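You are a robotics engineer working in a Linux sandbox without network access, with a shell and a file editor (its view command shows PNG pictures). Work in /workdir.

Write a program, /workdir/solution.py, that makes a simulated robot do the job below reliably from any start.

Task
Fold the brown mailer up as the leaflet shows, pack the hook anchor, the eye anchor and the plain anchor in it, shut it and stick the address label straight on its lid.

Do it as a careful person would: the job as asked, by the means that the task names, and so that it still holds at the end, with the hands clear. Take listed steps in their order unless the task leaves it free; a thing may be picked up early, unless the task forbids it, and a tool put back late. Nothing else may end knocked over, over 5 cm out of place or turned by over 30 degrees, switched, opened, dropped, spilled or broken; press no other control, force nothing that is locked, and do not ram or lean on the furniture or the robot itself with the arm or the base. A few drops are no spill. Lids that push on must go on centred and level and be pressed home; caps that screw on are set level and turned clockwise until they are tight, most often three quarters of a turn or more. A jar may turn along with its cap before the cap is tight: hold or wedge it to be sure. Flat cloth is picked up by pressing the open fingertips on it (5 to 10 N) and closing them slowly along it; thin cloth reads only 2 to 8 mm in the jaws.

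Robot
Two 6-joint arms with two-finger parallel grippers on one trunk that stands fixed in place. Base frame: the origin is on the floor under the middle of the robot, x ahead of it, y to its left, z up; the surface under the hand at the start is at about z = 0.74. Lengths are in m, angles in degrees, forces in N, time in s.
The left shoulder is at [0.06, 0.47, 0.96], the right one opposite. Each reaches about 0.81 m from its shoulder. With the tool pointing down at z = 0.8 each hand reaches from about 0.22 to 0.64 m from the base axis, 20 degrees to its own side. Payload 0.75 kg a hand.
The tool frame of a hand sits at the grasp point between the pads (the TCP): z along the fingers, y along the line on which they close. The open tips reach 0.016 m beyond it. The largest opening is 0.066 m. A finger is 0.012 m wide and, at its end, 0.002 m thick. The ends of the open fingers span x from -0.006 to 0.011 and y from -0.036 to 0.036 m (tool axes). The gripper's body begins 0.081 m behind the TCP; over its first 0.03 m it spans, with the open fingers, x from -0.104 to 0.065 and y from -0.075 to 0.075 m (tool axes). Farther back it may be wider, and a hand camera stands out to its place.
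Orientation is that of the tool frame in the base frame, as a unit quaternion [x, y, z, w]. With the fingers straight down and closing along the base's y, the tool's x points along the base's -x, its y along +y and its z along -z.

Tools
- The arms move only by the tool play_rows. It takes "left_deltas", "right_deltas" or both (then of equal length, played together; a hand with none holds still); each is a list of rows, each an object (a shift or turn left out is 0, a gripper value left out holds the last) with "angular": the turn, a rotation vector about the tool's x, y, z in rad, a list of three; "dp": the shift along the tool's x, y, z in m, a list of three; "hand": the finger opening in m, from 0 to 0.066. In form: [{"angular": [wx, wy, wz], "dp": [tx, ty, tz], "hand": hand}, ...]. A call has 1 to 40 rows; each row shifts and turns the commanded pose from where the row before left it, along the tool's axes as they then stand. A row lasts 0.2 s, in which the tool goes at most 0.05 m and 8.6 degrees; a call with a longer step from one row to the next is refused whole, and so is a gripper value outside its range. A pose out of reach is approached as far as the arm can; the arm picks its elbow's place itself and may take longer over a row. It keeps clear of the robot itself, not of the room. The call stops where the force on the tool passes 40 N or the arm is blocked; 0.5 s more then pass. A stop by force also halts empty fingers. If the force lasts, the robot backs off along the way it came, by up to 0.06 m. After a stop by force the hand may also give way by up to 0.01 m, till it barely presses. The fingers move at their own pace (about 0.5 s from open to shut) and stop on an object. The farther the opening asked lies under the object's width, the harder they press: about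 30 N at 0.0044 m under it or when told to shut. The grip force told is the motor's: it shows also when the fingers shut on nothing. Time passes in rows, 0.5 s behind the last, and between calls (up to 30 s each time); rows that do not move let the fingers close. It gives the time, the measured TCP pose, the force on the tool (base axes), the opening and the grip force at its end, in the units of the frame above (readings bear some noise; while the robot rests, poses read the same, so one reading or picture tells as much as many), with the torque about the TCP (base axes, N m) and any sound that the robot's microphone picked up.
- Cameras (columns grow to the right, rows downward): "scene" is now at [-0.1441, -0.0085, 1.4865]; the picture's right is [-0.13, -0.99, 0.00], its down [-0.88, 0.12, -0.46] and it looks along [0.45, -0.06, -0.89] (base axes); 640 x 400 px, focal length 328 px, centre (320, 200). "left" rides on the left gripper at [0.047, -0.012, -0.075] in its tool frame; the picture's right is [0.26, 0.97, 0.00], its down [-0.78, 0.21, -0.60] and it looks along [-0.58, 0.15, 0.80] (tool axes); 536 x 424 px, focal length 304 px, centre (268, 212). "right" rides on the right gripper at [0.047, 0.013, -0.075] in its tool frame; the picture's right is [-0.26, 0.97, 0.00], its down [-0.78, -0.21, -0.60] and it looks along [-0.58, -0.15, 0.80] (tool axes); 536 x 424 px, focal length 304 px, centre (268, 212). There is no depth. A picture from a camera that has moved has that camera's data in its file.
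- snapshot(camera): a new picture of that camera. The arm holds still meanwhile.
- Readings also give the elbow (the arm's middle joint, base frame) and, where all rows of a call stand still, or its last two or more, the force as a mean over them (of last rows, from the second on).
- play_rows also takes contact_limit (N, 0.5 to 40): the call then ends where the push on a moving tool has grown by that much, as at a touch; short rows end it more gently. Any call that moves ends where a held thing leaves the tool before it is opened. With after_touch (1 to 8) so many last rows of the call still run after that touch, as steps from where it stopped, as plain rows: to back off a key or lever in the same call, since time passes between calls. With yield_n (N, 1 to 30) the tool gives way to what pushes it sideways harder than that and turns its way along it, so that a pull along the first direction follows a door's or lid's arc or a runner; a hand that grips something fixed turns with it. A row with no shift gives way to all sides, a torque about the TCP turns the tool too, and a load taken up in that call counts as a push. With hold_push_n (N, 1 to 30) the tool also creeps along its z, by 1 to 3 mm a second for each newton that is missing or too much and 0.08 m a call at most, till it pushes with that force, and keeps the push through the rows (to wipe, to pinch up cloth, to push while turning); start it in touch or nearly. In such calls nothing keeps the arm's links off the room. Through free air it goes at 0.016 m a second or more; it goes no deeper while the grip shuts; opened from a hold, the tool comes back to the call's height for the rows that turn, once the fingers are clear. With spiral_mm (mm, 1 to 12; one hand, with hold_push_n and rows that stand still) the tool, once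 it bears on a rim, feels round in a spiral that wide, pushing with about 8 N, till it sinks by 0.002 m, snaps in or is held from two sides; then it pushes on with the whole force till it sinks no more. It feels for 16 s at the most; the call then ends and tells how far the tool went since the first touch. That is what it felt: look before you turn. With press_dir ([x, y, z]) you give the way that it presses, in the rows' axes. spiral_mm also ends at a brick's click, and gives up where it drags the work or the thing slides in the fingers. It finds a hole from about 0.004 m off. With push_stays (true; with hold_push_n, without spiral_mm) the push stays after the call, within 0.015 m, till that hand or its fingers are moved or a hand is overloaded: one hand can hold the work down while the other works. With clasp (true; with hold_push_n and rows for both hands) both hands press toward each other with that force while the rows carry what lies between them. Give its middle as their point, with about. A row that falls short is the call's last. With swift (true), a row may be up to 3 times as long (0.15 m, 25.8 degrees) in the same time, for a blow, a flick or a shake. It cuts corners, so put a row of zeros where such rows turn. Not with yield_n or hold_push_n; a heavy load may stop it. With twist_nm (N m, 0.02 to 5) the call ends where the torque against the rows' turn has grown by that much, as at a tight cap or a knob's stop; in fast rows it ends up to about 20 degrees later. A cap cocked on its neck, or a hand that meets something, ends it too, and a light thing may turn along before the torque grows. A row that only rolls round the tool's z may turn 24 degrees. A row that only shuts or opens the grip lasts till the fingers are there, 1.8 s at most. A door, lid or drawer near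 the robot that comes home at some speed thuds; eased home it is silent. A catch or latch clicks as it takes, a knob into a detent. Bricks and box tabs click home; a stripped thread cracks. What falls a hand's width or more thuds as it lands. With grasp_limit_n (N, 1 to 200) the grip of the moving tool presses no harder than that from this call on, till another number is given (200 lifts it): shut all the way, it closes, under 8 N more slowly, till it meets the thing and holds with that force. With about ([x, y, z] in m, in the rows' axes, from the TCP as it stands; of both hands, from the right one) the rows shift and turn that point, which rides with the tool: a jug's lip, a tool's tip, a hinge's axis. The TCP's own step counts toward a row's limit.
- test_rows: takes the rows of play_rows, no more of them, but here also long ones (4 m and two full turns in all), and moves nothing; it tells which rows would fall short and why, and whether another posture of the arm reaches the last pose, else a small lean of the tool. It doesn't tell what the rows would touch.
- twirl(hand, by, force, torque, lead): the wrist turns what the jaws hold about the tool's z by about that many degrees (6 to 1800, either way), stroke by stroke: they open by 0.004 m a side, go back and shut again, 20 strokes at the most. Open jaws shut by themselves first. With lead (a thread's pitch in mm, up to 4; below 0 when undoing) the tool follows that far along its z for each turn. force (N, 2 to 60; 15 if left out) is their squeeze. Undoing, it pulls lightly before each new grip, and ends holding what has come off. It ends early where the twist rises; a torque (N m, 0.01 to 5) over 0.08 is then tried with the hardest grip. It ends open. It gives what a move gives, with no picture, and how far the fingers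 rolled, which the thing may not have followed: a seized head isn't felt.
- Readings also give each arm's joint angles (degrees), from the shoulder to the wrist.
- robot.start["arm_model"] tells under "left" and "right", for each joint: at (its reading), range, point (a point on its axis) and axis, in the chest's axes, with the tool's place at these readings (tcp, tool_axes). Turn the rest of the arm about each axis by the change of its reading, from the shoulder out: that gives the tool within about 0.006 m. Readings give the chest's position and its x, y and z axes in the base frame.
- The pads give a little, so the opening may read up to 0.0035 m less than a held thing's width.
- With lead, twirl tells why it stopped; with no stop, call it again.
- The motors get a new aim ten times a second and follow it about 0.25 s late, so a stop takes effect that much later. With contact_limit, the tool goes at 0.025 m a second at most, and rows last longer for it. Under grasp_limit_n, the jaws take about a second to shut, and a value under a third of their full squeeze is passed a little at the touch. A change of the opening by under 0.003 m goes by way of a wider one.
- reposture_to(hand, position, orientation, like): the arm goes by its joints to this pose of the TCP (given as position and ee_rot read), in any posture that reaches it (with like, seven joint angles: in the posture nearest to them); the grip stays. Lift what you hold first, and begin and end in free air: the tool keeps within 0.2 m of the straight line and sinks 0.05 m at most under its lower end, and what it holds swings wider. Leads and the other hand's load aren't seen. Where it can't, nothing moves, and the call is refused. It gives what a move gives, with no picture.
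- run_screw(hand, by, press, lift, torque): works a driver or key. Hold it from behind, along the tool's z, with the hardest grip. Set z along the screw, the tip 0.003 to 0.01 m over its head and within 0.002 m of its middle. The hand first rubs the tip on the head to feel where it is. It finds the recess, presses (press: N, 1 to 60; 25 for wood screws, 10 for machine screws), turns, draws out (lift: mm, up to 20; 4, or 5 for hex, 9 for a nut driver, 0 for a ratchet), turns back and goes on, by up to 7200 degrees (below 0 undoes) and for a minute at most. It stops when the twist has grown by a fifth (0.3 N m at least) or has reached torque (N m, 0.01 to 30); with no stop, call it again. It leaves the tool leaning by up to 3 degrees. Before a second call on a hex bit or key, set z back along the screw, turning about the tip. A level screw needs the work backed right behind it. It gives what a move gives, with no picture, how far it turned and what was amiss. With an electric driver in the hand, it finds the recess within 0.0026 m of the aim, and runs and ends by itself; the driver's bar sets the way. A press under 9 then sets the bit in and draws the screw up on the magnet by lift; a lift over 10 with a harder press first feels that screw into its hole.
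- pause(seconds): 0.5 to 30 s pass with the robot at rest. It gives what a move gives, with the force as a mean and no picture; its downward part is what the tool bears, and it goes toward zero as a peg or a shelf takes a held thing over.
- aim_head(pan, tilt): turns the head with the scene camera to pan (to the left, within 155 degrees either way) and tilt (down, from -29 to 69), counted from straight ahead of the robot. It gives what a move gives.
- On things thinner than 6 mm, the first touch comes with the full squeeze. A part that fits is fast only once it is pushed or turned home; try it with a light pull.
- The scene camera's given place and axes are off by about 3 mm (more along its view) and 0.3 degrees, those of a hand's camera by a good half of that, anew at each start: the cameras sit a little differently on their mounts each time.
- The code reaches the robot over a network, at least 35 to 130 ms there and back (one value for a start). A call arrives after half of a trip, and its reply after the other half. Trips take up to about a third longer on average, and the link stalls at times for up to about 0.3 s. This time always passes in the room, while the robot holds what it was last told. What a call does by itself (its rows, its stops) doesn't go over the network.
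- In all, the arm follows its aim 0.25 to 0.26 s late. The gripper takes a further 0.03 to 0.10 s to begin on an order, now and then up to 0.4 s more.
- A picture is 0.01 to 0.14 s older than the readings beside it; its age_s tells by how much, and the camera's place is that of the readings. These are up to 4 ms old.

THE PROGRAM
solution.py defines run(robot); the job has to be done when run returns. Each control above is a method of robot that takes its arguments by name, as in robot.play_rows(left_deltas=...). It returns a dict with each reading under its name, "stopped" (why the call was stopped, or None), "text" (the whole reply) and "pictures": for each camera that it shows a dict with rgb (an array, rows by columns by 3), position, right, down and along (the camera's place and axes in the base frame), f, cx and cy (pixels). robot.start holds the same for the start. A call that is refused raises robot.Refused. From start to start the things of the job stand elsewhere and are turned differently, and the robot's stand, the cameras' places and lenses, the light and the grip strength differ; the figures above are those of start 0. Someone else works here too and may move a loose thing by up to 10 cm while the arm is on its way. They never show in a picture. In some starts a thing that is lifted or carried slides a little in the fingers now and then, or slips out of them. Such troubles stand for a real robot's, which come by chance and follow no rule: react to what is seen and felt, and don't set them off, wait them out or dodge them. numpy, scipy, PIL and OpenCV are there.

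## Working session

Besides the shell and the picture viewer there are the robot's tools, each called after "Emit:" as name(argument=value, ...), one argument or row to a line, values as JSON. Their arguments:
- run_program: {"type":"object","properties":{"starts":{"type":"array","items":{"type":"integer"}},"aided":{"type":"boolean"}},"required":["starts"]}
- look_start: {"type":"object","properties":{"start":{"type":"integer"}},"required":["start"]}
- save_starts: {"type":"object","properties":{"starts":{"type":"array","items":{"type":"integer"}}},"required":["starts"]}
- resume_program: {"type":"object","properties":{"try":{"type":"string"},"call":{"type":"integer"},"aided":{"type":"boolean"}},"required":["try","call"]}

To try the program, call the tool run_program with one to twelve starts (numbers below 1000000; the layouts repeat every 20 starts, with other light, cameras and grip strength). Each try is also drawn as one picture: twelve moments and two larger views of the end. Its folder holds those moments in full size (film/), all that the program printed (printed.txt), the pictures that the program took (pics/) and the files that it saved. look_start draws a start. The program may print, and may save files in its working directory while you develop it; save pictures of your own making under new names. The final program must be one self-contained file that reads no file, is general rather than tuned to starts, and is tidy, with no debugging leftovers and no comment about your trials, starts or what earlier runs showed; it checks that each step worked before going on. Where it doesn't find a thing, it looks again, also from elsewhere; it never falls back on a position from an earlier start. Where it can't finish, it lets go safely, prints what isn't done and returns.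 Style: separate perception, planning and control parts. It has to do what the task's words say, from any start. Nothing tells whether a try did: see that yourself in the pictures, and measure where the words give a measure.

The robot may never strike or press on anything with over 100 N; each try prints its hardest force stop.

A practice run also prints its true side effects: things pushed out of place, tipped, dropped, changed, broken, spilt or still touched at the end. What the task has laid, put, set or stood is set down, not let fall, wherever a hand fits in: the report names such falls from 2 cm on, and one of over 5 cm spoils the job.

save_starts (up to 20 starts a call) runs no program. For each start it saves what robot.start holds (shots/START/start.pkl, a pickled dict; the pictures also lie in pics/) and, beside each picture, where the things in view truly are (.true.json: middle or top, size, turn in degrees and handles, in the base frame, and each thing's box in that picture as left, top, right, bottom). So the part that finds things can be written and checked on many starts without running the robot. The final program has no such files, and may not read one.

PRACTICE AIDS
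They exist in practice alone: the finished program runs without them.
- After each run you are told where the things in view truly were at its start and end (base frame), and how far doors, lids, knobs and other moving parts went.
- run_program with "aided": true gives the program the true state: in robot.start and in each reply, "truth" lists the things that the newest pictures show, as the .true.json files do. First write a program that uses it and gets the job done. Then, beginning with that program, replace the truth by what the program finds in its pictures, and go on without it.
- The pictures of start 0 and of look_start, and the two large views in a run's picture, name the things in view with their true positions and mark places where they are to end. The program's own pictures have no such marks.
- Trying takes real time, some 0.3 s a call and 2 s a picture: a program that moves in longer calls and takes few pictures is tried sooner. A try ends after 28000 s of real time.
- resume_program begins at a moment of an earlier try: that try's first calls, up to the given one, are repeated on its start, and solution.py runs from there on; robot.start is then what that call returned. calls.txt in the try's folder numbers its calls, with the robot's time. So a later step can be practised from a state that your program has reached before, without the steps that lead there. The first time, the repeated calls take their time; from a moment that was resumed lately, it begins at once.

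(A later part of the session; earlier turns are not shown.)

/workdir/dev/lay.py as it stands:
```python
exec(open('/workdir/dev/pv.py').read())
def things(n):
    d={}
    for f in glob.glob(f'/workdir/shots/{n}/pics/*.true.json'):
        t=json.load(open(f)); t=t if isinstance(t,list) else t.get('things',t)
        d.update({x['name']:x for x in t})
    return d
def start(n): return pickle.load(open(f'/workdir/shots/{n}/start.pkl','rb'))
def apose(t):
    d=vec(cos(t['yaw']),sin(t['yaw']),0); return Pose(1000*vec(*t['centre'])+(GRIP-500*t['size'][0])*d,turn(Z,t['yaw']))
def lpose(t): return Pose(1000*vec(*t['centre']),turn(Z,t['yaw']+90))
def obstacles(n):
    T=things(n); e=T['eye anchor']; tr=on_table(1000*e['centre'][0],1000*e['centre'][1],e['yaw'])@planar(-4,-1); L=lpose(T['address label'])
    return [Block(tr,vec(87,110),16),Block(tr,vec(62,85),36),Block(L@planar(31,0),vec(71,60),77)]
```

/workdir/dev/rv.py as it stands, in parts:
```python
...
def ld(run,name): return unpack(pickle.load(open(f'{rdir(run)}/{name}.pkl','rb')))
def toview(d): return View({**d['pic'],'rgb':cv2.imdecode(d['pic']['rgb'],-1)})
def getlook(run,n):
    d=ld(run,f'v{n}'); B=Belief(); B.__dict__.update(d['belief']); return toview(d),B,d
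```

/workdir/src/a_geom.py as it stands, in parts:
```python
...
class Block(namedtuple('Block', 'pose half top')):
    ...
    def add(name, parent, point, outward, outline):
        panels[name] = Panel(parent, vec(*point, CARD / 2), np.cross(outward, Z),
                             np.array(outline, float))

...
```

```bash
cd /workdir; cat src/e_job.py
```

```text
# ======================================================================================
# The job
# ======================================================================================

class Job:
    """The steps of the job. Each goes by what it finds, so that it can be begun anew."""

    TRIES = 4

    def __init__(self, robot):
        self.arms = Arms(robot)
        self.eyes = Eyes(self.arms)
        self.hands = Hands(self.arms, self.eyes)
        self.belief = self.eyes.belief
        self.rolled = []            # the sides that are locked
        self.picked = set()         # the anchors that have been lifted
        self.packed = []            # where anchors lie in the mailer, in its frame
        self.is_shut = False
        self.is_laid = False        # whether the label has touched the lid

    def steps(self):
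        return [('gauge the arms', self.gauge),
                *[(f'raise the {WALLS[end]} wall', partial(self.raise_wall, end)) for end in WALLS],
                *[(f'{what} on the {HAND[side]}', partial(step, side)) for side in (RIGHT, LEFT)
                  for what, step in (('fold the ears in', self.fold_ears), ('roll the side', self.roll_side))],
                ('seat the sides', self.seat_sides),
                *[(f'pack the {anchor.name} anchor', partial(self.pack, anchor)) for anchor in ANCHORS],
                ('bend the wings', self.bend_wings), ('bend the flap', self.bend_flap),
                ('square the wings', self.square_wings), ('shut the lid', self.shut_lid),
                ('stick the label on', self.stick_label), ('smooth the label', self.smooth_label),
                ('have the label straight', self.check_label)]

    def attempt(self, name, step):
        """Does a step, beginning anew where it goes wrong; tells whether it is done."""
        for _ in range(self.TRIES):
            try:
                self.hands.park()
                self.eyes.survey()
                step()
                return True
            except (Failed, self.arms.robot.Refused) as trouble:
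                print(f'Trying to {name}: {trouble}.')
                self.hands.let_go()
        return False

    def angle(self, name):
        return self.hands.angle(name)

    def expect(self, *creases):
        for crease in creases:
            self.belief.expect(*crease)

    def unsettle(self, *names):
        """These creases are about to be worked on; where they end is open till then."""
        self.expect(*[(name, self.belief.angles[name], UNKNOWN) for name in names])

    def gauge(self):
        for plans in zip(*map(plan_views, HAND)):
            x, y, _ = np.clip(self.belief.place.p, (300, -40, 0), (380, 10, 0))
            self.arms.frame = on_table(x, y)
            self.hands.hover(*plans)
            self.hands.look(*plans)

    def bring(self, wish, plans):
        """Slides the mailer to where there is room and reach for the plans."""
        for stroke in range(8):
            here, angles, obstacles = self.belief.place, self.belief.angles, self.eyes.obstacles()
            site = choose_site(here, wish, angles, plans, obstacles, 4 + 2 * stroke)
            if site is None:
                return
            route = choose_route(here, site, angles, obstacles)
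            if self.is_shut:
                presses = {side: Pose(vec(0, side * 78, LID_TOP), astride(side, 25)) for side in HAND}
            elif self.angle('front') < 8:
                presses, route = choose_presses(route, obstacles)
            else:
                presses = {side: Pose(vec(-12, side * 135, CARD), astride(side, 0)) for side in HAND}
            require(len(route) > 1, 'the mailer is out of reach')
            self.slide(route[1:], presses)
        raise Failed('the mailer does not come to its place')

    def slide(self, route, presses):
        def plans():
            place = self.belief.place
            path = [planar(*(place.inv @ pose).p[:2], pose.yaw - place.yaw) for pose in route]
            if self.rolled and not self.is_shut:
                return [plan_carry(self.rolled[0], path)]
            return [plan_drag(side, press, path) for side, press in presses.items()]

        self.hands.hover(*plans())
        self.hands.look(*plans())
        moves = plans()
        for part in ('near', 'work', 'leave'):
            self.hands.play(part, *moves)
        self.belief.put(route[-1], 8, 4)
        self.hands.park()
        self.eyes.survey()

    def nip(self, plan, crease):
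        """Bends a flat edge up far enough for a finger to get under it."""
        for _ in range(3):
            if self.angle(crease) > 7:
                return
            self.hands.approach(plan)
            self.unsettle(crease)
            self.hands.play('work', plan, grasp_limit_n=6)
            held = self.hands.holds(plan.side, 53)
            self.hands.play('leave', plan, grasp_limit_n=200)
            self.expect((crease, 12 if held else 2, 6))
            self.hands.look(plan)
        require(self.angle(crease) > 7, 'the edge did not come up')

    def raise_wall(self, end):
        hands, wall, ear = self.hands, WALLS[end], ('ear', end, RIGHT)
        start = self.angle(wall)
        if start > 75:
            return
        holds = {FRONT: [plan_hold(LEFT, 25, 30, 35, V)],
                 BACK: [plan_hold(LEFT, 5, 20, 20, V), plan_hold(LEFT, -20, 204, 10, V)]}[end]
        if start < 30:
            grasp, swing = plan_ear_scoop(end), plan_wall(end)
            later = [plan_ear_nip(BACK), plan_ear_scoop(BACK), plan_wall(BACK)] if end == FRONT else []
            self.bring(on_table(340, 15, 5), [*holds, plan_ear_nip(end), grasp, swing, *later])
            if start < 8:
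                self.nip(plan_ear_nip(end), ear)
            grasp = plan_ear_scoop(end, self.angle(ear))
        else:
            grasp, swing, holds = plan_ear_pinch(end, start, self.angle(ear)), plan_wall(end, start), holds[-1:]
            self.bring(on_table(340, 15, 5), [*holds, grasp, swing])
        hands.hover(grasp._replace(hover=grasp.hover[:1]))
        hands.hold(holds[0])
        hands.approach(grasp)
        self.unsettle(wall, ear)
        hands.play('work', grasp)
        require(hands.holds(RIGHT, 0.9), 'the ear is not in the fingers')
        hands.play('near', swing, learn=False)
        for hold, next_hold in zip(holds, holds[1:]):
            hands.release(hold)
            hands.hold(next_hold, looking=False)
        hands.play('work', swing)
        self.arms.wait(WALL_WAIT[end])
        hands.play('leave', swing)
        self.expect((wall, 85, 8), (ear, 0, 8), (('ear', end, LEFT), {FRONT: -13, BACK: -1}[end], 4))
        hands.release(holds[-1])
        hands.look(swing)
        require(self.angle(wall) > 75, 'the wall does not stand')

    def fold_ears(self, side):
        hands, hold, nip = self.hands, plan_side_hold(side), plan_side_nip(side)
        sweeps = {end: plan_ear(end, side) for end in (BACK, FRONT) if self.angle(('ear', end, side)) < 72}
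        if not sweeps:
            return
        wish = {RIGHT: on_table(345, 40, 5), LEFT: on_table(355, -90, -5)}[side]
        later = [plan_erect(side), plan_side_scoop(side), plan_side_roll(side)] if not self.rolled else []
        self.bring(wish, [hold, nip, *sweeps.values(), *later])
        self.nip(nip, ('inner', side))
        hands.hold(hold)
        hands.hover(plan_ear_view(side))
        self.eyes.look(side)
        for end, sweep_in in sweeps.items():
            ear = ('ear', end, side)
            hands.hover(sweep_in)
            hands.play('near', sweep_in)
            self.unsettle(ear)
            hands.play('work', sweep_in)
            self.arms.wait(12)
            hands.play('leave', sweep_in)
            self.expect((ear, 88, 10))
            hands.look(sweep_in)
            require(self.angle(ear) > 72, 'an ear sprang back')
        hands.release(hold)

    def roll_side(self, side):
        hands, hold = self.hands, plan_side_hold(side)
        outer, top, inner = creases = [(name, side) for name in ('outer', 'top', 'inner')]
        nip, scoop = plan_side_nip(side), plan_side_scoop(side)
        erect = [] if self.rolled else [plan_erect(side)]

        def rolling():
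            return plan_side_roll(side, *[self.belief.angles[crease] for crease in creases])

        if self.angle(outer) < 84:
            wish = {RIGHT: on_table(345, 40, 5), LEFT: on_table(350, -95, -5)}[side]
            flat = self.angle(outer) < 22
            plans = [nip, scoop, plan_side_roll(side)] if flat else [rolling()]
            self.bring(wish, [hold, *erect, *plans, plan_side_lock(side, 8)])
            if flat:
                self.nip(nip, inner)
            hands.hold(hold)
            for plan in erect:
                hands.hover(plan)
                hands.play('work', plan)
                self.expect(*[(wall, 86, 3) for wall in WALLS.values()])
            if flat:
                hands.approach(scoop)
                self.unsettle(outer)
                hands.play('work', scoop)
                hands.play('leave', scoop)
                self.expect((outer, 39, 10), (inner, 15, 6))
            hands.hover(plan_side_roll(side))
            self.eyes.look(side)
            require(self.belief.angles[outer] > 22, 'the side did not come up')
            roll = rolling()
            hands.play('near', roll)
            self.expect((outer, 51, 10), (top, 32, 4), (inner, 68, 12))
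            self.lock_side(side, roll)
            hands.release(hold)
            self.eyes.look(side)
            require(self.angle(outer) > 84, 'the side did not lock')
        self.expect((outer, 90, 0), (top, 82, 0), (inner, 98, 0), *[(('ear', end, side), 90, 0) for end in WALLS])
        self.rolled.append(side)

    def lock_side(self, side, roll):
        """Rolls a side in, and works its two tabs home by their clicks."""
        arms, hands = self.arms, self.hands
        arms.clicks = 0
        hands.play('work', roll)
        for force in (8, 14, 20) if hands.holds(side, 6, 13) else ():
            lock = plan_side_lock(side, force)
            hands.play('work', lock)
            if arms.clicks >= 2:
                break
            arms.move(side, Way(gap=13, force=0 * Z), *lock.hover)
        if arms.clicks:
            self.expect((('outer', side), 90, 5), (('top', side), 80, 4), (('inner', side), 100, 4))
        hands.play('leave', plan_side_lock(side, 0) if arms.clicks else roll)

    def lid_tilt(self):
        return self.angle('back') + self.angle('lid') - 90

    def come_to_packing_place(self):
        plans = [*plan_show(), plan_lay(WORLD), plan_tack(), plan_smooth(LABEL_SPOT)]
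        if not self.is_shut:
            plans += [*[plan(side, -6) for side in HAND for plan in (plan_wing_bend, plan_wing_squeeze)],
                      *map(plan_seat, HAND), plan_put(ANCHORS[0], -U, LEFT), plan_flap(-6),
                      plan_lower(-6, 60), plan_shut()]
        self.bring(on_table(390, -25), plans)

    def seat_sides(self):
        self.come_to_packing_place()
        plans = [plan_seat(side) for side in HAND]
        self.hands.work(*plans)
        require(all(self.arms.at(side).p[2] < LID_TOP + 8 for side in HAND), 'a side stands too high')
        self.hands.play('leave', *plans)
        for side in HAND:
            self.expect((('outer', side), 90, 0), (('top', side), 86, 0), (('inner', side), 94, 0))

    def pack(self, anchor):
        hands = self.hands
        self.come_to_packing_place()
        if anchor.name in self.picked and self.lies_inside(anchor):
            return
        hands.park()
        pick, put = self.pick(anchor)
        source, self.arms.frame = self.arms.frame, self.belief.place
        try:
            hands.play('hover', put, carrying=True)
            hands.look(put)
            for part in ('near', 'work'):
                hands.play(part, put, carrying=True)
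            require(hands.holds(RIGHT, *ANCHOR_WIDTH), 'the anchor has slipped')
        except Failed:
            if hands.holds(RIGHT, *ANCHOR_WIDTH):
                self.put_back(pick, put, source)
            raise
        hands.play('leave', put)
        require(self.lies_inside(anchor), 'the anchor is not in the mailer')

    def pick(self, anchor):
        """Lifts an anchor; gives the plans for picking it and for laying it in."""
        arms, eyes, hands = self.arms, self.eyes, self.hands

        def packing(pose):
            arms.frame = on_table(*pose.p[:2], pose.yaw)
            plans = choose_packing(anchor, arms.frame, pose.p[2] - TABLE, self.belief.place, self.belief.angles)
            require(plans, 'the anchor is out of reach')
            return plans

        pose = eyes.anchor(anchor)
        hands.hover(packing(pose)[0])
        score, pose = find_anchor(eyes.view(RIGHT), anchor, pose, 45)
        require(score > 0.45, 'the anchor is not where it was')
        pick, put = packing(pose)
        hands.hover(pick)
        hands.play('near', pick)
        height = pose.p[2] - TABLE
        for along in (0, 6, -6, 0):
            pick = plan_pick(pick.hover[0].R, height, along)
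            hands.play('work', pick)
            if hands.holds(RIGHT, *ANCHOR_WIDTH):
                self.picked.add(anchor.name)
                hands.play('leave', pick, carrying=True)
                return pick, put
            if hands.holds(RIGHT, -1, ANCHOR_WIDTH[0]):
                height = min(height, 12.5)
        raise Failed('the anchor is not in the fingers')

    def put_back(self, pick, put, source):
        here = self.arms.at(RIGHT)
        self.arms.move(RIGHT, Way(backed(here, max(95 - here.p[2], 0)), speed=10), *put.leave[-2:])
        self.arms.frame = source
        for part in ('hover', 'near', 'work', 'leave'):
            self.hands.play(part, plan_put_back(pick))

    def lies_inside(self, anchor):
        """Looks whether an anchor lies in the mailer, and notes where."""
        peek = plan_peek()
        self.hands.hover(peek)
        self.hands.look(peek)
        place = self.belief.place
        others = [Block(place @ other.pose, *other[1:]) for other in self.packed]
        score, pose = find_anchor(self.eyes.view(RIGHT), anchor, place @ planar(0, 0, 0, 11), 70, others)
        self.hands.play('leave', peek)
        inside = score > 0.45 and (np.abs(place.inv(pose.p)[:2]) < (WALL_U, WING_V)).all()
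        if inside:
            middle = pose @ planar(anchor.length / 2 - GRIP, 0)
            self.packed.append(Block(place.inv @ middle, vec(anchor.length / 2, 6), 30))
        return inside

    def bend_wings(self):
        self.come_to_packing_place()
        self.work_wings(plan_wing_bend, 40, 58)

    def square_wings(self):
        self.work_wings(plan_wing_squeeze, 88, 99)

    def work_wings(self, planner, least, expected):
        """Works on those wings, both at once, that are not yet bent as far as `least`."""
        hands, wings = self.hands, [('wing', side) for side in HAND]
        sides = [side for side in HAND if self.angle(('wing', side)) < least]
        if not sides:
            return
        plans = [planner(side, self.lid_tilt()) for side in sides]
        hands.hover(*plans)
        hands.look(*plans)
        plans = [planner(side, self.lid_tilt()) for side in sides]
        hands.play('near', *plans)
        self.unsettle(*[('wing', side) for side in sides])
        hands.play('work', *plans)
        hands.play('leave', *plans)
        self.expect(*[(('wing', side), expected, 10) for side in sides], ('lid', self.angle('lid'), 3))
        hands.look(*plans)
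        require(min(map(self.angle, wings)) > least, 'a wing sprang back')

    def bend_flap(self):
        if self.angle('flap') > 40:
            return
        self.hands.hover(plan_flap(self.lid_tilt()))
        self.eyes.look(RIGHT)
        plan = plan_flap(self.lid_tilt())
        self.hands.play('near', plan)
        self.unsettle('flap')
        self.hands.play('work', plan)
        self.hands.play('leave', plan)
        self.expect(('flap', 60, 10), ('lid', self.angle('lid'), 3))
        self.hands.look(plan)
        require(self.angle('flap') > 40, 'the flap sprang back')

    def shut_lid(self):
        hands, shut = self.hands, plan_shut()

        def lowering():
            return plan_lower(self.lid_tilt(), self.angle('flap'))

        if self.lid_tilt() < 84:
            hands.hover(lowering())
            self.eyes.look(RIGHT)
            lower = lowering()
            hands.play('near', lower)
            self.unsettle('lid')
            hands.play('work', lower, learn=True)
            hands.play('hover', shut)
            hands.play('work', shut)
            self.arms.wait(10)
            hands.play('leave', shut)
            self.expect(('back', 90, 2))
            self.eyes.look(RIGHT, [('lid', 90, 5), ('flap', 90, 0)], [('lid', 53, 8), ('flap', 52, 8)])
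            require(self.lid_tilt() > 84, 'the lid sprang back')
        self.expect(*[(name, 90, 0) for name in ('front', 'back', 'lid', 'flap', ('wing', LEFT), ('wing', RIGHT))])
        self.is_shut = True

    def peel_label(self):
        arms, eyes, hands, peel = self.arms, self.eyes, self.hands, plan_peel()
        arms.frame = eyes.feeder
        hands.hover(peel)
        place = find_label(eyes.view(LEFT), [eyes.feeder], 30, 18)
        require(place, 'the label is not where it was')
        arms.frame = eyes.feeder = place
        hands.play('near', peel)
        hands.play('work', peel)
        hands.keeping.add(LEFT)
        hands.play('leave', peel)

    def label_in_hand(self):
        """How the label lies off in the left hand's fingers, seen by the right hand's camera."""
        arms, (show, watch) = self.arms, plan_show()
        arms.frame = self.belief.place
        self.hands.hover(watch)
        self.hands.look(watch)
        self.hands.play('hover', show)
        planes = [Pose(arms.arm[LEFT].pose.p, arms.frame.R @ turn(V, LABEL_DIP + dip)) @ planar(LABEL_AHEAD, 0)
                  for dip in (0, -12, 12)]
        view = self.eyes.view(RIGHT)
        for plane in planes:
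            place = find_label(view, [plane], 20, 24)
            if place:
                return plane.inv @ place
        self.hands.keeping.clear()
        raise Failed('the label is not in the fingers')

    def label_on_lid(self):
        """The label's pose on the lid, in the mailer's frame; None if it is not there."""
        watch = plan_show()[1]
        self.hands.hover(watch)
        self.hands.look(watch)
        lid = self.belief.place @ planar(0, 0, 0, LID_TOP + 1)
        place = find_label(self.eyes.view(RIGHT), [lid], 60, 24)
        return place and lid.inv @ place

    def stick_label(self):
        hands, tack = self.hands, plan_tack()
        if LEFT not in hands.keeping:
            if self.is_laid and self.label_on_lid():
                return
            self.come_to_packing_place()
            self.peel_label()
        lay = plan_lay(self.label_in_hand())
        for part in ('hover', 'near'):
            hands.play(part, lay)
        hands.keeping.clear()
        self.is_laid = True
        hands.play('work', lay)
        hands.hover(tack)
        hands.play('near', tack)
        hands.play('work', tack)
        hands.play('leave', lay)
        hands.play('leave', tack)
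        require(self.label_on_lid(), 'the label is not on the lid')

    def smooth_label(self):
        site = self.label_on_lid()
        require(site, 'the label is not on the lid')
        for part in ('hover', 'near', 'work', 'leave'):
            self.hands.play(part, plan_smooth(site))

    def check_label(self):
        site = self.label_on_lid()
        require(site, 'the label is not on the lid')
        require(abs(site.yaw) < 5, f'the label lies askew by {abs(site.yaw):.0f} degrees')

    def withdraw(self):
        """Leaves both hands empty and clear of the work."""
        try:
            if self.hands.keeping:
                self.arms.frame = self.eyes.feeder
                for part in ('hover', 'near', 'work', 'leave'):
                    self.hands.play(part, plan_unpeel())
                self.hands.keeping.clear()
            self.hands.park()
        except (Failed, self.arms.robot.Refused) as trouble:
            print(f'Trying to withdraw: {trouble}.')


def run(robot):
    job = Job(robot)
    steps_left = job.steps()
    while steps_left and job.attempt(*steps_left[0]):
        steps_left.pop(0)
    if steps_left:
        print('Not done:', '; '.join(name for name, _ in steps_left))
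    job.withdraw()
```

```bash
cd /workdir; cat src/z_dev.py; cat dev/t_col2.py dev/t_peel.py dev/dry2.py; cat pr.sh; diff <(sed -n '/^class Colours/,/^def block/p' old/final_065.py) <(sed -n '/^class Colours/,/^def block/p' src/b_things.py)
```

```text
# ---------------------------------------------------------------- development harness
import pickle, glob, sys, time, traceback
np.set_printoptions(precision=1,suppress=True,linewidth=200)
SH={'front wall':('F','front'),'back wall':('B','back'),'lid':('Lid','lid'),'tuck flap':('T','flap'),'left front ear':('lfe',('ear',-1,1)),'right front ear':('rfe',('ear',-1,-1)),'left back ear':('lbe',('ear',1,1)),'right back ear':('rbe',('ear',1,-1)),'left outer wall':('Lo',('outer',1)),'right outer wall':('Ro',('outer',-1)),'left wall top':('Lt',('top',1)),'right wall top':('Rt',('top',-1)),'left inner wall':('Li',('inner',1)),'right inner wall':('Ri',('inner',-1)),'left lid wing':('lw',('wing',1)),'right lid wing':('rw',('wing',-1))}
VERBOSE=()
class Spy:
    def __init__(s,robot,n=0):
        s.r=robot; s.start=robot.start; s.n=n; s.Refused=robot.Refused; s.T={}; s.seen=set(); s.note(robot.start); s.last=robot.start
    def note(s,r):
        if 'truth' in r:
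            s.seen={t['name'] for t in r['truth']}
            for t in r['truth']: s.T[t['name']]=t
    def __getattr__(s,k):
        f=getattr(s.r,k)
        def g(**a):
            try: r=f(**a)
            except s.Refused as e: print('  !! refused',k,str(e)[:300]); raise
            s.n+=1; s.note(r); s.pic=r['pictures'][a['camera']] if k=='snapshot' else None; s.last=r if 'clock' in r else s.last
            x=[l for l in r['text'].split('\n') if any(w in l for w in('short','sound','click','thud','heard'))]
            if k!='snapshot' and 'job' in LAST:
                o=f'{s.n} {k} t={s.last["clock"]:.0f}'
                for side in HAND:
                    arm=copy(LAST['job'].arms.arm[side]); arm.update(s.last); c=inverse(side,arm.command@Pose(TIP,np.eye(3)),arm.q); fr=LAST['job'].arms.frame
                    o+=f"\n   {arm.name[0]} {fr.inv(arm.pose.p)} e{fr.R.T@(arm.pose.p-arm.goal.p)} F{fr.R.T@arm.felt} w{arm.width:.1f} q{arm.q.round()} c-q{None if c is None else c-arm.q} b{arm.bias}"
                o+='\n   '+truths(s,NAMES)+''.join(f" | {k_[:5]} {np.round(1000*vec(*t['centre']))} {t.get('yaw')} {t.get('tilt') or ''}" for k_,t in s.T.items() if k_ in s.seen and k_ in('brown mailer','orange sample tray','label feeder','address label','hook anchor','eye anchor','plain anchor'))
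                open('trace.txt','a').write(o+'\n')
            if VERBOSE and k!='snapshot':
                print('     >',s.n,k,[l[:200] for l in r['text'].split('\n') if not re.match(r'(left|right)_|chest|head|clock',l)])
                for side in VERBOSE:
                    arm=LAST['job'].arms.arm[side]; arm.update(r); c=postures(side,arm.command@Pose(TIP,np.eye(3)))[np.sign(arm.q[4])]
                    print('       q',arm.q,'cmd-q',wrap(c-arm.q),'bias',arm.bias,'off',arm.offsets,'j3',r[arm.name+'_joint angles'][2])
            if r['stopped'] or x: print('  !!',s.n,(r['stopped'] or '')[:130],[l[:150] for l in x if l not in (r['stopped'] or '')])
            return r
        return g
    def box(s):
        t=s.T['brown mailer']; return on_table(1000*t['centre'][0],1000*t['centre'][1],t['yaw']+90)
CLASSES={c.__name__:c for c in (Arm,Arms,Eyes,Hands,Belief,Job,Pose,Block)}
def pack(x):
    if isinstance(x,(Pose,Block)): return {'@nt':type(x).__name__,'v':[pack(v) for v in x]}
    if isinstance(x,dict): return {k:pack(v) for k,v in x.items()}
    if isinstance(x,list): return [pack(v) for v in x]
    if isinstance(x,(Arm,Belief)): return {'@ob':type(x).__name__,'v':pack(x.__dict__)}
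    return x
def unpack(x):
    if isinstance(x,dict) and '@nt' in x: return CLASSES[x['@nt']](*map(unpack,x['v']))
    if isinstance(x,dict) and '@ob' in x: o=object.__new__(CLASSES[x['@ob']]); o.__dict__=unpack(x['v']); return o
    if isinstance(x,dict): return {k:unpack(v) for k,v in x.items()}
    if isinstance(x,list): return [unpack(v) for v in x]
    return x
def plain(o): return pack({k:v for k,v in o.__dict__.items() if not isinstance(v,(Spy,Arms,Eyes,Hands,Belief))})
def save(job,index):
    s=job.arms.robot
    pickle.dump(dict(arms=plain(job.arms),eyes=plain(job.eyes),job=plain(job),belief=pack(job.belief.__dict__),T=s.T,index=index),open(f'st{s.n}.pkl','wb'))
def load(robot,run_,n):
    d=pickle.load(open(glob.glob(f'/workdir/runs/{run_}*/st{n}.pkl')[0],'rb')); job=Job(Spy(robot,n)); job.arms.robot.T={**d['T'],**job.arms.robot.T}
    for k,o in (('arms',job.arms),('eyes',job.eyes),('job',job),('belief',job.belief)): o.__dict__.update(unpack(d[k]))
    return job,d['index']
def report(B,s,before=None):
    o=''
    if 'brown mailer' in s.seen:
        t=s.box(); e=t.inv@B.place; o+=f' err({e.p[0]:.1f},{e.p[1]:.1f},{e.p[2]:.1f},{e.yaw:.1f}) at({t.p[0]:.0f},{t.p[1]:.0f},{wrap(t.yaw):.0f})'
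        if s.T['brown mailer']['tilt']: o+=f" TILT{s.T['brown mailer']['tilt']}"
    for k,(v,key) in SH.items():
        if 'brown mailer '+k in s.seen:
            t=s.T['brown mailer '+k]['now']; b=B.angles[key]
            if abs(t-b)>4 or (before is not None and before[key]>4.5) or (key=='back' and t>1 and before is not None and LAST.get('B')!=round(t) and not LAST.update(B=round(t))): o+=f" {v}{b:.0f}/{t:.0f}"+('?' if B.doubts[key]>5 else '')
        elif B.doubts[key]>=5 or (before is not None and before[key]>4.5): o+=f" {v}{B.angles[key]:.0f}"+('?' if B.doubts[key]>5 else '')
    return o
def squeeze(p): return {**p,'rgb':cv2.imencode('.png',np.asarray(p['rgb']))[1]}
LAST={}
_track=track
def track(*a,**k):
    LAST['fit']=f=_track(*a,**k); return f
def logged(name):
    f=getattr(Belief,name)
    def g(self,view,*a):
        s=LAST['spy']; before=dict(self.doubts); state=pack(dict(self.__dict__)); t=time.process_time(); LAST['depth']=LAST.get('depth',0)+1
        state=pickle.loads(pickle.dumps(state))
        try: ok=f(self,view,*a)
        finally: LAST['depth']-=1
        if not LAST['depth']:
            fit=LAST['fit']; who='search' if name=='search' else CAMERAS[a[0]]
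            pickle.dump(dict(pic=squeeze(s.pic),belief=state,args=pack(list(a)),T=s.T,seen=s.seen,kind=name,gap=LAST['job'].arms.arm[a[0]].width if name=='see' and a[0] else 0),open(f'v{s.n}.pkl','wb'))
            print(f"{s.n} {who} {'ok' if ok else 'NO'} {fit.score:.2f}/{fit.pieces}"+report(self,s,before)+(f' {time.process_time()-t:.0f}s' if name=='search' else ''))
        return ok
    setattr(Belief,name,g)
logged('see'); logged('search')
_play=Hands.play
def truths(s,keys):
    o=''
    for k,(v,key) in SH.items():
        if key in keys and 'brown mailer '+k in s.T: o+=f" {v}={s.T['brown mailer '+k]['now']:.0f}"+('' if 'brown mailer '+k in s.seen else '~')
    return o
SPLIT={}
def play(self,part,*plans,**k):
    caller=sys._getframe(1); key=(caller.f_code.co_name,part,len(getattr(plans[0],part)))
    if key in SPLIT and not k.pop('piece',0):
        cuts=[0,*SPLIT[key],key[2]]
        for a,b in zip(cuts,cuts[1:]): play(self,part,*[p._replace(**{part:getattr(p,part)[a:b]}) for p in plans],**k)
        return
    try: _play(self,part,*plans,**k)
    finally:
        if part in LOGPARTS:
            A=self.arms; fr=sys._getframe(1); names=[]
            while fr and fr.f_code.co_name not in('attempt','counted'): names.append(f'{fr.f_code.co_name}:{fr.f_lineno}'); fr=fr.f_back
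            o=f'{A.robot.n}   {part} {names[-1] if names else ""}'
            for p in plans:
                side=p.side; x=A.at(side).p; e=x-A.goal(side).p; F=A.frame.R.T@A.arm[side].felt
                o+=f" {HAND[side][0]}({x[0]:.0f},{x[1]:.0f},{x[2]:.0f}) e({e[0]:.1f},{e[1]:.1f},{e[2]:.1f}) F({F[0]:.0f},{F[1]:.0f},{F[2]:.0f}) w{A.arm[side].width:.1f}"
            if 'shut_lid' in o and part=='hover': o+=truths(A.robot,['lid','flap','front','back']); print(o)
            if part=='work':
                o+=truths(A.robot,[n for n,d in self.eyes.belief.doubts.items() if d==UNKNOWN]+['flap','front']*('shut_lid' in o))
                if 'brown mailer' in A.robot.seen:
                    e=A.frame.inv@A.robot.box(); t=A.robot.T['brown mailer']['tilt']
                    if t or SPLIT: o+=f' box({e.p[0]:.0f},{e.p[1]:.0f},{e.yaw:.0f}) tilt{t}'
            if part=='work' or max(np.linalg.norm(A.at(p.side).p-A.goal(p.side).p) for p in plans)>(4 if part=='near' else 12): print(o)
Hands.play=play; LOGPARTS=('work','near','hover','leave')
_resync=Arm.resync
def resync(self):
    if sys._getframe(1).f_code.co_name=='home_in': e=self.goal.inv@self.pose; print(f'  ~~ {LAST["spy"].n} {self.name} off',e.p,np.degrees(rotvec(e.R)))
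    _resync(self)
Arm.resync=resync
def spy_on(name,truth):
    f=globals()[name]
    def g(view,*a,**k):
        r=f(view,*a,**k); s=LAST['spy']; score,pose=r if name=='find_anchor' else (0,r)
        if name!='find_feeder' or a:
            pickle.dump(dict(pic=squeeze(s.pic),pose=pack(view.pose),args=pack([tuple(x)[:1] if isinstance(x,Anchor) else x for x in a]),T=s.T,kind=name),open(f'f{s.n}.pkl','wb'))
        t=truth(s,a); o=''
        if pose is not None and t is not None: e=t.inv@pose; o=f'err({e.p[0]:.1f},{e.p[1]:.1f},{e.p[2]:.1f},{e.yaw:.1f})'
        if name!='find_feeder' or a or pose is None or (t is not None and np.linalg.norm(e.p)>8): print(f'{s.n} {name} {score:.2f}',None if pose is None else pose.p.round(),o)
        return r
    globals()[name]=g
def t_anchor(s,a):
    if a[0].name+' anchor' not in s.seen: return None
    t=s.T[a[0].name+' anchor']; d=vec(cos(t['yaw']),sin(t['yaw']),0); return Pose(1000*vec(*t['centre'])+(GRIP-a[0].length/2)*d,turn(Z,t['yaw']))
def t_label(s,a,old=False):
    if 'address label' not in s.seen and not old: return None
    t=s.T['address label']; return Pose(1000*vec(*t['centre']),turn(Z,t['yaw']+90))
spy_on('find_anchor',t_anchor); spy_on('find_feeder',t_label); spy_on('find_label',t_label)
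_inside=Job.lies_inside
def lies_inside(self,anchor):
    r=_inside(self,anchor); s=self.arms.robot; t=s.T.get(anchor.name+' anchor')
    if t and 'brown mailer' in s.T:
        p=s.box().inv(1000*vec(*t['centre'])); true=(np.abs(p[:2])<(60,90)).all(); print('   inside',r,true,p.round(),round(wrap(t['yaw']-s.box().yaw)))
    return r
Job.lies_inside=lies_inside
_onlid=Job.label_on_lid
def label_on_lid(self):
    r=_onlid(self); s=self.arms.robot
    if 'address label' in s.T: e=s.box().inv@t_label(s,None,True); print('   on lid',r and (r.p.round(),round(r.yaw,1)),'true',e.p.round(),round(e.yaw,1),s.T['address label'])
    return r
Job.label_on_lid=label_on_lid
def peek(s,what):
    if 'truth' not in s.start: return
    s.snapshot(camera='scene'); print(f'{s.n}   peek {what}'+truths(s,['front','back','lid',('ear',1,-1),('ear',-1,-1)]))
_lock=Job.lock_side
def lock_side(self,side,roll):
    _lock(self,side,roll); print('   clicks',self.arms.clicks)
Job.lock_side=lock_side
def run(robot):
    job,first=load(robot,*RESUME) if RESUME else (Job(Spy(robot)),0)
    LAST['job']=job; s=LAST['spy']=job.arms.robot; steps_=job.steps(); summary=[]
    for index in range(first,len(steps_)):
        name,step=steps_[index]
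        if UNTIL and UNTIL in name: break
        save(job,index); print(f'## {s.n} {name} t={s.last["clock"]:.0f}'); count=[0]
        def counted(): count[0]+=1; step()
        try: ok=job.attempt(name,counted)
        except Exception: traceback.print_exc(file=sys.stdout); ok=False
        if count[0]!=1 or not ok: summary.append(f'{name} x{count[0]}'+('' if ok else ' FAILED'))
        if not ok: break
    else: index+=1
    save(job,index)
    job.withdraw()
    print('\n'*3+' '*2200); print('END',s.n,f'step {index}/{len(steps_)} t={s.last["clock"]:.0f}',summary)
exec(open('/workdir/dev/t_203.py').read().split("if __name__")[0])
New=Colours; s=open('/workdir/old/src_064/b_things.py').read(); exec(s[s.index('class Colours'):s.index('def block')]); Old=Colours
def both(f):
    out=[]
    for C in (Old,New): globals()['Colours']=C; out.append(f())
    return out
np.set_printoptions(precision=2)
if sys.argv[1]=='runs':
  res={}
  for d_ in sorted(glob.glob('/workdir/runs/064*')):
    run=d_.split('/')[-1]
    for f in sorted(glob.glob(d_+'/f[0-9]*.pkl')):
        d=ld(run,f.split('/')[-1][:-4]); v=toview(d); v.pose=d['pose']; a=list(d['args']); hand=v.rgb.shape[1]!=640
        if hand: v.cover_fingers(nominal_mount(RIGHT if not (d['kind']=='find_label' and a[1]==30) else LEFT),66)
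        if d['kind']=='find_anchor':
            a[0]=next(x for x in ANCHORS if x.name==a[0][0]); r=both(lambda:find_anchor(v,*a)); key=(a[0].name,a[2])
        elif d['kind']=='find_label':
            r=both(lambda:spot(v,Colours(v).white,label,a[0][0],*a[1:])); key=('label',a[1])
        else: continue
        e=r[0][1].inv@r[1][1]; res.setdefault(key,[]).append([r[0][0],r[1][0],np.linalg.norm(e.p),abs(e.yaw),*v.against_wood()[2][:1,0]*0])
  for k,x in sorted(res.items()): x=np.array(x); print(k,len(x),'min',x.min(0)[:2],'med',np.median(x,0)[:4],'max',x.max(0)[:4])
else:
  for n in [336,310,318,316,203,*range(300,310),*range(320,330)]:
    s=start(n); v=View(s['pictures']['scene']); T=things(n)
    def f():
        c=Colours(v); t=find_tray(v); o=[spot(v,c.white-c.dark,label,on_table(420,0,0,FEEDER_TOP),450,180,feeder_top)[0]]
        if t: o+=[*np.sort(t.half),*[find_anchor(v,a,t.pose@planar(0,0,0,TRAY_RIM),100)[0] for a in ANCHORS]]
        return np.array(o)
    print(n,*both(f),flush=True)
exec(open('/workdir/dev/rv.py').read())
for n in range(20):
    L=lpose(things(n)['address label']); o=f'{n} {L.p[:2].round()} {wrap(L.yaw):.0f} '
    ps=poses_of(plan_peel(),L)
    for i in (0,4,len(ps)-1):
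        q=postures(LEFT,ps[i]).get(-1); o+=f' {None if q is None else q.round().astype(int)}'
    print(o,reachable(LEFT,-1,ps,0*JOINT_MARGIN),reachable(LEFT,-1,ps))
# dry run of the Job on a layout, with a robot that follows exactly and eyes that know
exec(open('/workdir/dev/lay.py').read()); [exec(open(f'/workdir/src/{f}.py').read(),globals()) for f in ('b_watch','d_hands','e_job')]
import traceback,os
src=open('/workdir/dev/clear.py').read(); exec(src[src.index('def poly_pts'):src.index('Q0=')])
PTS={n:p[::2] for n,p in PTS.items()}
GP={}
def gp(g):
    g=int(g/6)*6+3
    if g not in GP: GP[g]=gpts(g)[::2]
    return GP[g]
class Fake:
    class Refused(Exception): pass
    def __init__(s,n):
        s.start=start(n); s.t=0; s.calls=0; s.pics=0; s.q={k:np.delete(s.start[HAND[k]+'_joint angles'],2) for k in HAND}; s.gap={k:66 for k in HAND}; s.worst={}; s.job=None; s.O=obstacles(n); s.width={}; s.rep=0
        s.start=s.reply()
    def reply(s):
        r={'stopped':None,'text':'click click','pictures':{}}; s.calls+=1
        for k,q in s.q.items():
            T=forward(k,q)@Pose(-TIP,np.eye(3)); n=HAND[k]
            r.update({n+'_position':T.p/1000,n+'_ee_rot':Rotation.from_matrix(T.R).as_quat(),n+'_width':max(s.gap[k],0)/1000,n+'_ft_force':[0,0,0],n+'_joint angles':np.insert(q,2,0),n+'_grip_force':0})
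        return r
    def check(s,side,kind=''):
        st=[f for f in traceback.extract_stack() if f.filename=='<string>']
        fr=sys._getframe(); part=None; names=[]
        while fr:
            if fr.f_code.co_name=='play' and 'part' in fr.f_locals: part=fr.f_locals['part']
            if fr.f_code.co_name in dir(Job)+['park','prepare'] and not fr.f_code.co_name.startswith('_'): names.append(f'{fr.f_code.co_name}:{fr.f_lineno}')
            fr=fr.f_back
        where=f'{s.step}|{"<".join(n for n in names if not n.startswith("attempt"))}|{part or kind}|{HAND[side]}'
        q=s.q[side]; T=forward(side,q); g=s.gap[side]; P=gp(g); W=T(P); far=P[:,2]<-30; B=s.job.belief
        m=dict(table=W[far,2].min()-TABLE,plate=MOUNTING_PLATE.distance(W).min(),joint=min((q-JOINT_LOW).min(),(JOINT_HIGH-q).min())+3,q5=abs(q[4]) if kind!='repost' else 99)
        if 'pack' not in s.step: m['tray']=clearance(W,s.O[:2])
        else: m['tray']=clearance(W[far],s.O[:2])
        m['feeder']=clearance(W if 'stick' not in s.step else W[far],s.O[2:])
        o=forward(-side,s.q[-side])
        if np.linalg.norm(o.p-T.p)<400: m['other']=min(d.min() for d in gdist(T.inv(o(gp(s.gap[-side]))),g).values())-5
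        if part in(None,'hover','near') or 'pack' in s.step:
            F=fold(B.angles); L=T.inv@B.place
            if np.linalg.norm(L.p)<480:
              for n in PANELS:
                D=gdist((L@F[n])(PTS[n]),g,0); k=min(D,key=lambda k:D[k].min()); d=D[k].min()-1.5
                m['card '+nm(n)+' '+k]=d+(7 if part in('near','work') and k=='finger' else 0)
        for k,v in m.items():
            if v<8 and v<s.worst.get((where,k),(99,))[0]: s.worst[where,k]=(v,B.place.inv(T.p).round(),q.round())
    def pause(s,seconds): s.t+=seconds; return s.reply()
    def reposture_to(s,hand,like,**k):
        side=1 if hand=='left' else -1; s.t+=4; a=s.q[side]; b=np.delete(like,2); s.rep+=1
        A,B_=forward(side,a)(-TIP),forward(side,b)(-TIP)
        for x in np.linspace(0,1,16):
            s.q[side]=a+x*(b-a); s.check(side,'repost'); p=forward(side,s.q[side])(-TIP); d=np.linalg.norm(np.linspace(A,B_,20)-p,axis=1).min()
            if 200-d<s.worst.get((s.step,'dev'),(20,))[0]: s.worst[s.step,'dev']=(200-d,a.round(),b.round())
        return s.reply()
    def play_rows(s,**k): s.t+=0.7+0.2*len(k.get('left_deltas') or k.get('right_deltas')); return s.reply()
    def snapshot(s,camera): return s.reply()
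    def aim_head(s,**k): return s.reply()
def dry(n,verbose=True):
    F=Fake(n); T=things(n); job=Job(F); F.job=job; E=job.eyes; B=job.belief; B.put(tbox(T.values()),0,0)
    row0=Arm.row_to
    def row_to(self,goal,gap,force):
        r=row0(self,goal,gap,force); F.q[self.side]=self.q_goal; F.gap[self.side]=gap; F.check(self.side); return r
    Arm.row_to=row_to
    def look(side,*g): [B.expect(*c) for c in (g[0] if g else ())]; F.pics+=1; job.arms.frame=B.place; B.doubts.update({k:min(v,2) for k,v in B.doubts.items()})
    def survey():
        F.pics+=1; job.arms.frame=B.place; E.tray=F.O[0]; E.feeder=lpose(T['address label'])
    E.look=look; E.survey=survey; E.view=lambda side:None
    E.anchor=lambda a:(lambda p:planar(*p.p[:2],p.yaw,TABLE+16))(apose(T[a.name+' anchor']))
    G=globals(); G['find_anchor']=lambda v,a,p,r,*k:(1,p); G['find_feeder']=lambda v,p,*a:p; G['find_label']=lambda v,p,*a:p[0]@(LABEL_SPOT if a[0]==60 else WORLD)
    job.hands.holds=lambda *a:True
    sites=[]
    if 'cs0' not in G: G['cs0']=choose_site
    def cs(here,wish,angles,plans,*a):
        r=cs0(here,wish,angles,plans,*a)
        if r is None and not all(within_reach(p,here) for p in plans): print(n,'NO SITE',F.step,[i for i,p in enumerate(plans) if not within_reach(p,here)])
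        return r
    G['choose_site']=cs
    first=int(os.environ.get('FIRST',0))
    if first:
        B.put(on_table(352,-95,-5),0,0); job.rolled=[RIGHT,LEFT]
        for k in NAMES: B.angles[k]={'front':86,'back':84,'base':0,'lid':0,'flap':0}[k] if isinstance(k,str) else {'ear':90,'wing':0,'outer':90,'top':82,'inner':98}[k[0]]
    for name,step in job.steps()[first:]:
        if B.angles['back']>50 and 'label' not in name: B.angles['back']=84
        F.step=name; t=F.t; p=B.place
        try: job.hands.park(); survey(); step()
        except Failed as e: print(n,'FAILED',name,e,[f'{f.name}:{f.lineno}' for f in traceback.extract_tb(e.__traceback__)][1:]); break
        if np.linalg.norm(p.p-B.place.p)>1: sites.append(f'{name[:12]}({B.place.p[0]:.0f},{B.place.p[1]:.0f},{B.place.yaw:.0f})')
    Arm.row_to=row0
    print(n,'time',round(F.t),'calls',F.calls,'pics',F.pics,'repostures',F.rep,*sites,flush=True)
    return F
if __name__=='__main__':
    lim=float(sys.argv[1])
    for n in map(int,sys.argv[2:]):
        F=dry(n)
        for (w,k),v in F.worst.items():
            if v[0]<lim: print('   ',k,round(v[0]),w,v[1],v[2] if k in('joint','q5','dev') else '')
#!/bin/bash
# pr.sh run [grep pattern]
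for d in /workdir/runs/$1*; do echo "=== $d"; grep -v '^ *$' $d/printed.txt | grep -E "${2:-.}" | cut -c1-${3:-200}; done
5,9c5
<         log = np.log(cv2.GaussianBlur(view.rgb, (0, 0), 0.6) + 6)
<         warmth, green, light = log @ [1, 0, -1], log @ [-0.65, 1, -0.35], log @ [0, 1, 0]
<         wood = (warmth > 0.2) & (warmth < 0.85) & (light > np.log(70)) & (np.abs(green) < 0.08)
<         wood = wood if wood.any() else light > 0
<         warmth, green, light = (x - np.median(x[wood]) for x in (warmth, green, light))
---
>         warmth, green, light = view.against_wood()
```

```bash
cd /workdir; cat dev/rv.py; cat dev/t_203.py | head -30; cat mont.py; cat > dev/t_wood.py <<'E'
exec(open('/workdir/dev/rv.py').read())
ims=[]
for d_ in sorted(glob.glob('/workdir/runs/064*'))[:4]:
    run=d_.split('/')[-1]; got=set()
    for f in sorted(glob.glob(d_+'/f[0-9]*.pkl')):
        d=ld(run,f.split('/')[-1][:-4]); v=toview(d); a=list(d['args'])
        key=(d['kind'],a[2] if d['kind']=='find_anchor' else a[1])
        if key in(('find_anchor',45),('find_label',30),('find_anchor',70)) and key not in got:
            got.add(key); ims.append((key,cv2.resize(v.rgb.astype(np.uint8),(335,265))))
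ims.sort(key=lambda x:x[0])
rows=[np.hstack([i for _,i in ims[k:k+4]]) for k in range(0,len(ims)-3,4)]
cv2.imwrite('/workdir/v/a.png',np.vstack(rows)[...,::-1])
E
python3 dev/t_wood.py
```

```text
# tools for looking at a run of the Job
exec(open('/workdir/dev/lay.py').read()); [exec(open(f'/workdir/src/{f}.py').read(),globals()) for f in ('b_watch','d_hands','e_job')]
_z=open('/workdir/src/z_dev.py').read(); exec(_z[_z.index('SH='):_z.index('def plain')])
def rdir(run): return glob.glob(f'/workdir/runs/{run}*')[0]
def ld(run,name): return unpack(pickle.load(open(f'{rdir(run)}/{name}.pkl','rb')))
def toview(d): return View({**d['pic'],'rgb':cv2.imdecode(d['pic']['rgb'],-1)})
def getlook(run,n):
    d=ld(run,f'v{n}'); B=Belief(); B.__dict__.update(d['belief']); return toview(d),B,d
exec(open('/workdir/dev/rv.py').read())
from PIL import Image
def pic(f):
    j=json.load(open(f.replace('.png','.json'))); j['rgb']=np.array(Image.open(f).convert('RGB')); return j
if __name__=='__main__' and len(sys.argv)>1:
  for f in sys.argv[1:]:
    v=View(pic(f)); B=Belief(); c=Colours(v)
    print(f,find_tray(v),spot(v,c.white-c.dark,label,on_table(420,0,0,FEEDER_TOP),450,180,feeder_top)[0],B.search(v,on_table(370,-20),180,180),B.place.p)
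    cv2.imwrite('v/a.png',np.vstack([np.hstack([c.orange,c.white]),np.hstack([c.dark,c.brass])])*255)
import sys
from PIL import Image
def mont(files,out,cols=2,scale=1.0,crop=None):
    ims=[Image.open(f).convert('RGB') for f in files]
    if crop: ims=[i.crop(crop) for i in ims]
    ims=[i.resize((int(i.width*scale),int(i.height*scale)),Image.LANCZOS) for i in ims]
    w=max(i.width for i in ims);h=max(i.height for i in ims)
    rows=(len(ims)+cols-1)//cols
    M=Image.new('RGB',(w*cols,h*rows))
    for k,i in enumerate(ims): M.paste(i,((k%cols)*w,(k//cols)*h))
    M.save(out)
if __name__=='__main__':
    mont(sys.argv[4:],sys.argv[1],int(sys.argv[2]),float(sys.argv[3]))
```

View /workdir/v/a.png

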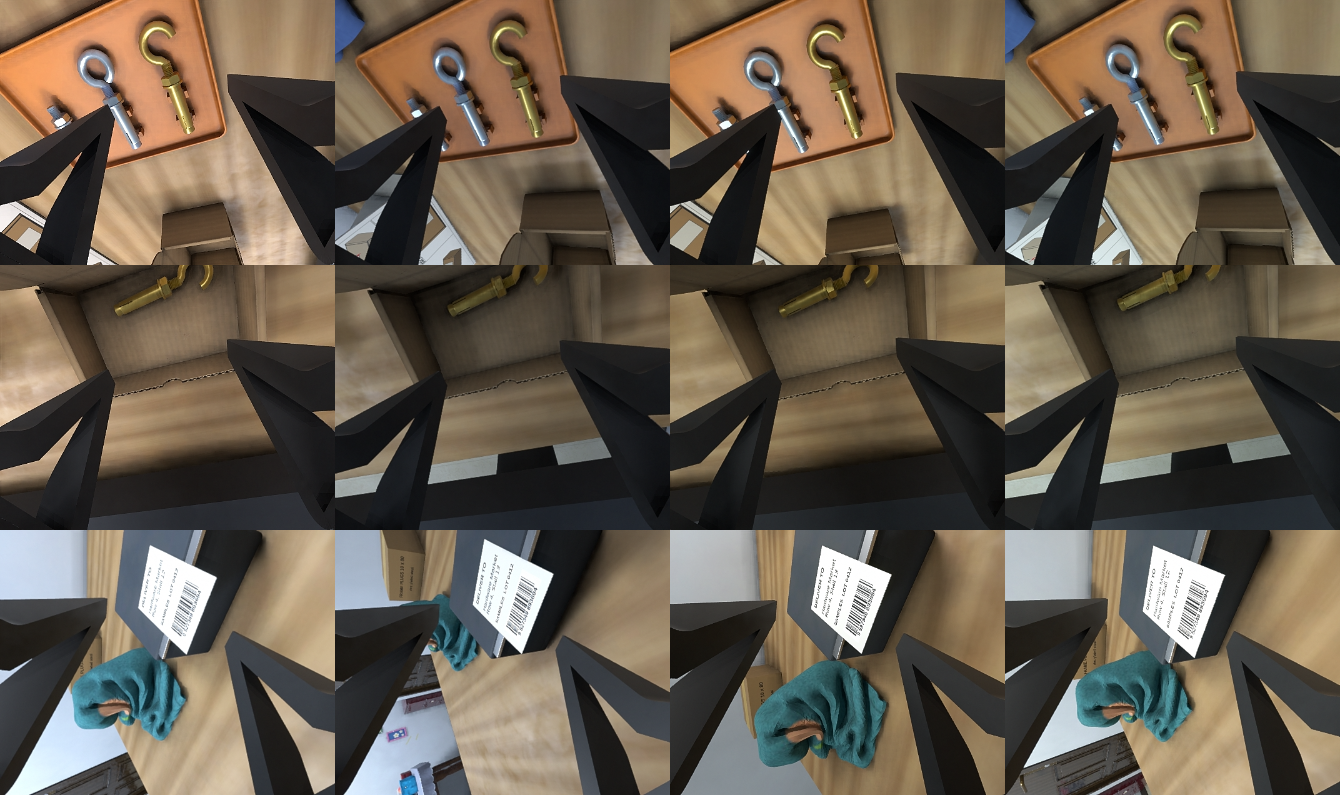

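```bash
cd /workdir; cat > dev/t_wood.py <<'E'
exec(open('/workdir/dev/rv.py').read())
np.set_printoptions(precision=2,suppress=True)
def hues(v):
    log=np.log(cv2.GaussianBlur(v.rgb,(0,0),0.6)+6); return np.array([log@[1,0,-1],log@[-0.65,1,-0.35],log@[0,1,0]])
for d_ in sorted(glob.glob('/workdir/runs/064*')):
    run=d_.split('/')[-1]; o=run; first={}
    for n in sorted(int(f.split('/')[-1][1:-4]) for f in glob.glob(d_+'/v[0-9]*.pkl'))[:12]:
        v,B,d=getlook(run,n)
        side=0 if d['kind']=='search' else d['args'][0]
        if side not in first:
            h=hues(v); first[side]=np.median(h[:,v.robot==0],1)
    got=set()
    for f in sorted(glob.glob(d_+'/f[0-9]*.pkl')):
        d=ld(run,f.split('/')[-1][:-4]); v=toview(d); a=list(d['args'])
        key=(d['kind'],a[2] if d['kind']=='find_anchor' else a[1] if a else 0)
        side={('find_anchor',45):-1,('find_label',30):1,('find_anchor',70):-1,('find_anchor',100):0}.get(key)
        if side is not None and key not in got:
            got.add(key); h=hues(v); wood=(h[0]>.2)&(h[0]<.85)&(h[2]>np.log(70))&(abs(h[1])<.08)
            o+=f' {key[1]}:{np.median(h[:,wood],1)-first[side]}'
    print(o,first[0][:2],first[1][:2],first[-1][:2])
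E
python3 dev/t_wood.py
```

```text
064_start101 100:[ 0.44 -0.02 -0.21] 45:[ 0.08 -0.01  0.01] 70:[ 0.08 -0.01 -0.23] 30:[ 0.05 -0.   -0.08] [ 0.01 -0.  ] [ 0.28 -0.  ] [ 0.34 -0.02]
064_start106 100:[ 0.54 -0.03 -0.28] 45:[ 0.02 -0.01 -0.05] 70:[ 0.02 -0.   -0.23] 30:[ 0.03 -0.01  0.05] [-0.19  0.01] [ 0.29 -0.  ] [ 0.32 -0.  ]
064_start110 100:[ 0.54 -0.02 -0.16] 45:[ 0.08 -0.01 -0.04] 70:[ 0.09 -0.01 -0.28] 30:[ 0.09 -0.   -0.26] [-0.02  0.01] [ 0.41 -0.  ] [0.36 0.01]
064_start111 100:[ 0.4  -0.02 -0.17] 45:[ 0.06 -0.01 -0.08] 70:[ 0.04 -0.01 -0.25] 30:[ 0.06 -0.    0.08] [0.02 0.03] [0.38 0.01] [0.3  0.03]
064_start112 100:[ 0.39 -0.02 -0.13] 45:[ 0.08 -0.01 -0.09] 70:[ 0.07 -0.   -0.12] [ 0.01 -0.  ] [ 0.29 -0.01] [0.28 0.  ]
064_start114 100:[ 0.41 -0.02 -0.23] 45:[ 0.07 -0.01 -0.02] 70:[ 0.06 -0.01 -0.15] [-0.02  0.02] [ 0.41 -0.01] [ 0.4 -0. ]
064_start115 100:[ 0.53 -0.02 -0.18] 45:[ 0.08 -0.01 -0.02] 70:[ 0.09 -0.01 -0.25] 30:[ 0.06 -0.   -0.01] [-0.12  0.01] [0.31 0.01] [0.3  0.01]
064_start117 100:[ 0.41 -0.02 -0.19] 45:[ 0.09 -0.01 -0.08] 70:[ 0.08 -0.01 -0.18] 30:[ 0.07 -0.    0.07] [-0.03  0.02] [ 0.31 -0.01] [ 0.38 -0.02]
064_start120 100:[ 0.54 -0.02 -0.17] 45:[ 0.09 -0.01 -0.14] 70:[ 0.09 -0.01 -0.28] [-0.1   0.02] [0.39 0.01] [ 0.36 -0.01]
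064_start125 100:[ 0.43 -0.02 -0.2 ] 45:[ 0.09 -0.01 -0.04] 70:[ 0.08 -0.01 -0.2 ] 30:[ 0.05 -0.   -0.01] [-0.04 -0.01] [0.29 0.01] [ 0.32 -0.  ]
064_start136 100:[ 0.44 -0.02 -0.25] 45:[ 0.07 -0.01  0.08] 70:[ 0.07 -0.   -0.21] [-0.05  0.03] [0.32 0.01] [0.27 0.02]
064_start139 100:[ 0.3  -0.02 -0.11] 45:[ 0.07 -0.01 -0.01] 70:[ 0.08 -0.01 -0.18] [0.12 0.01] [ 0.36 -0.01] [0.31 0.  ]
```

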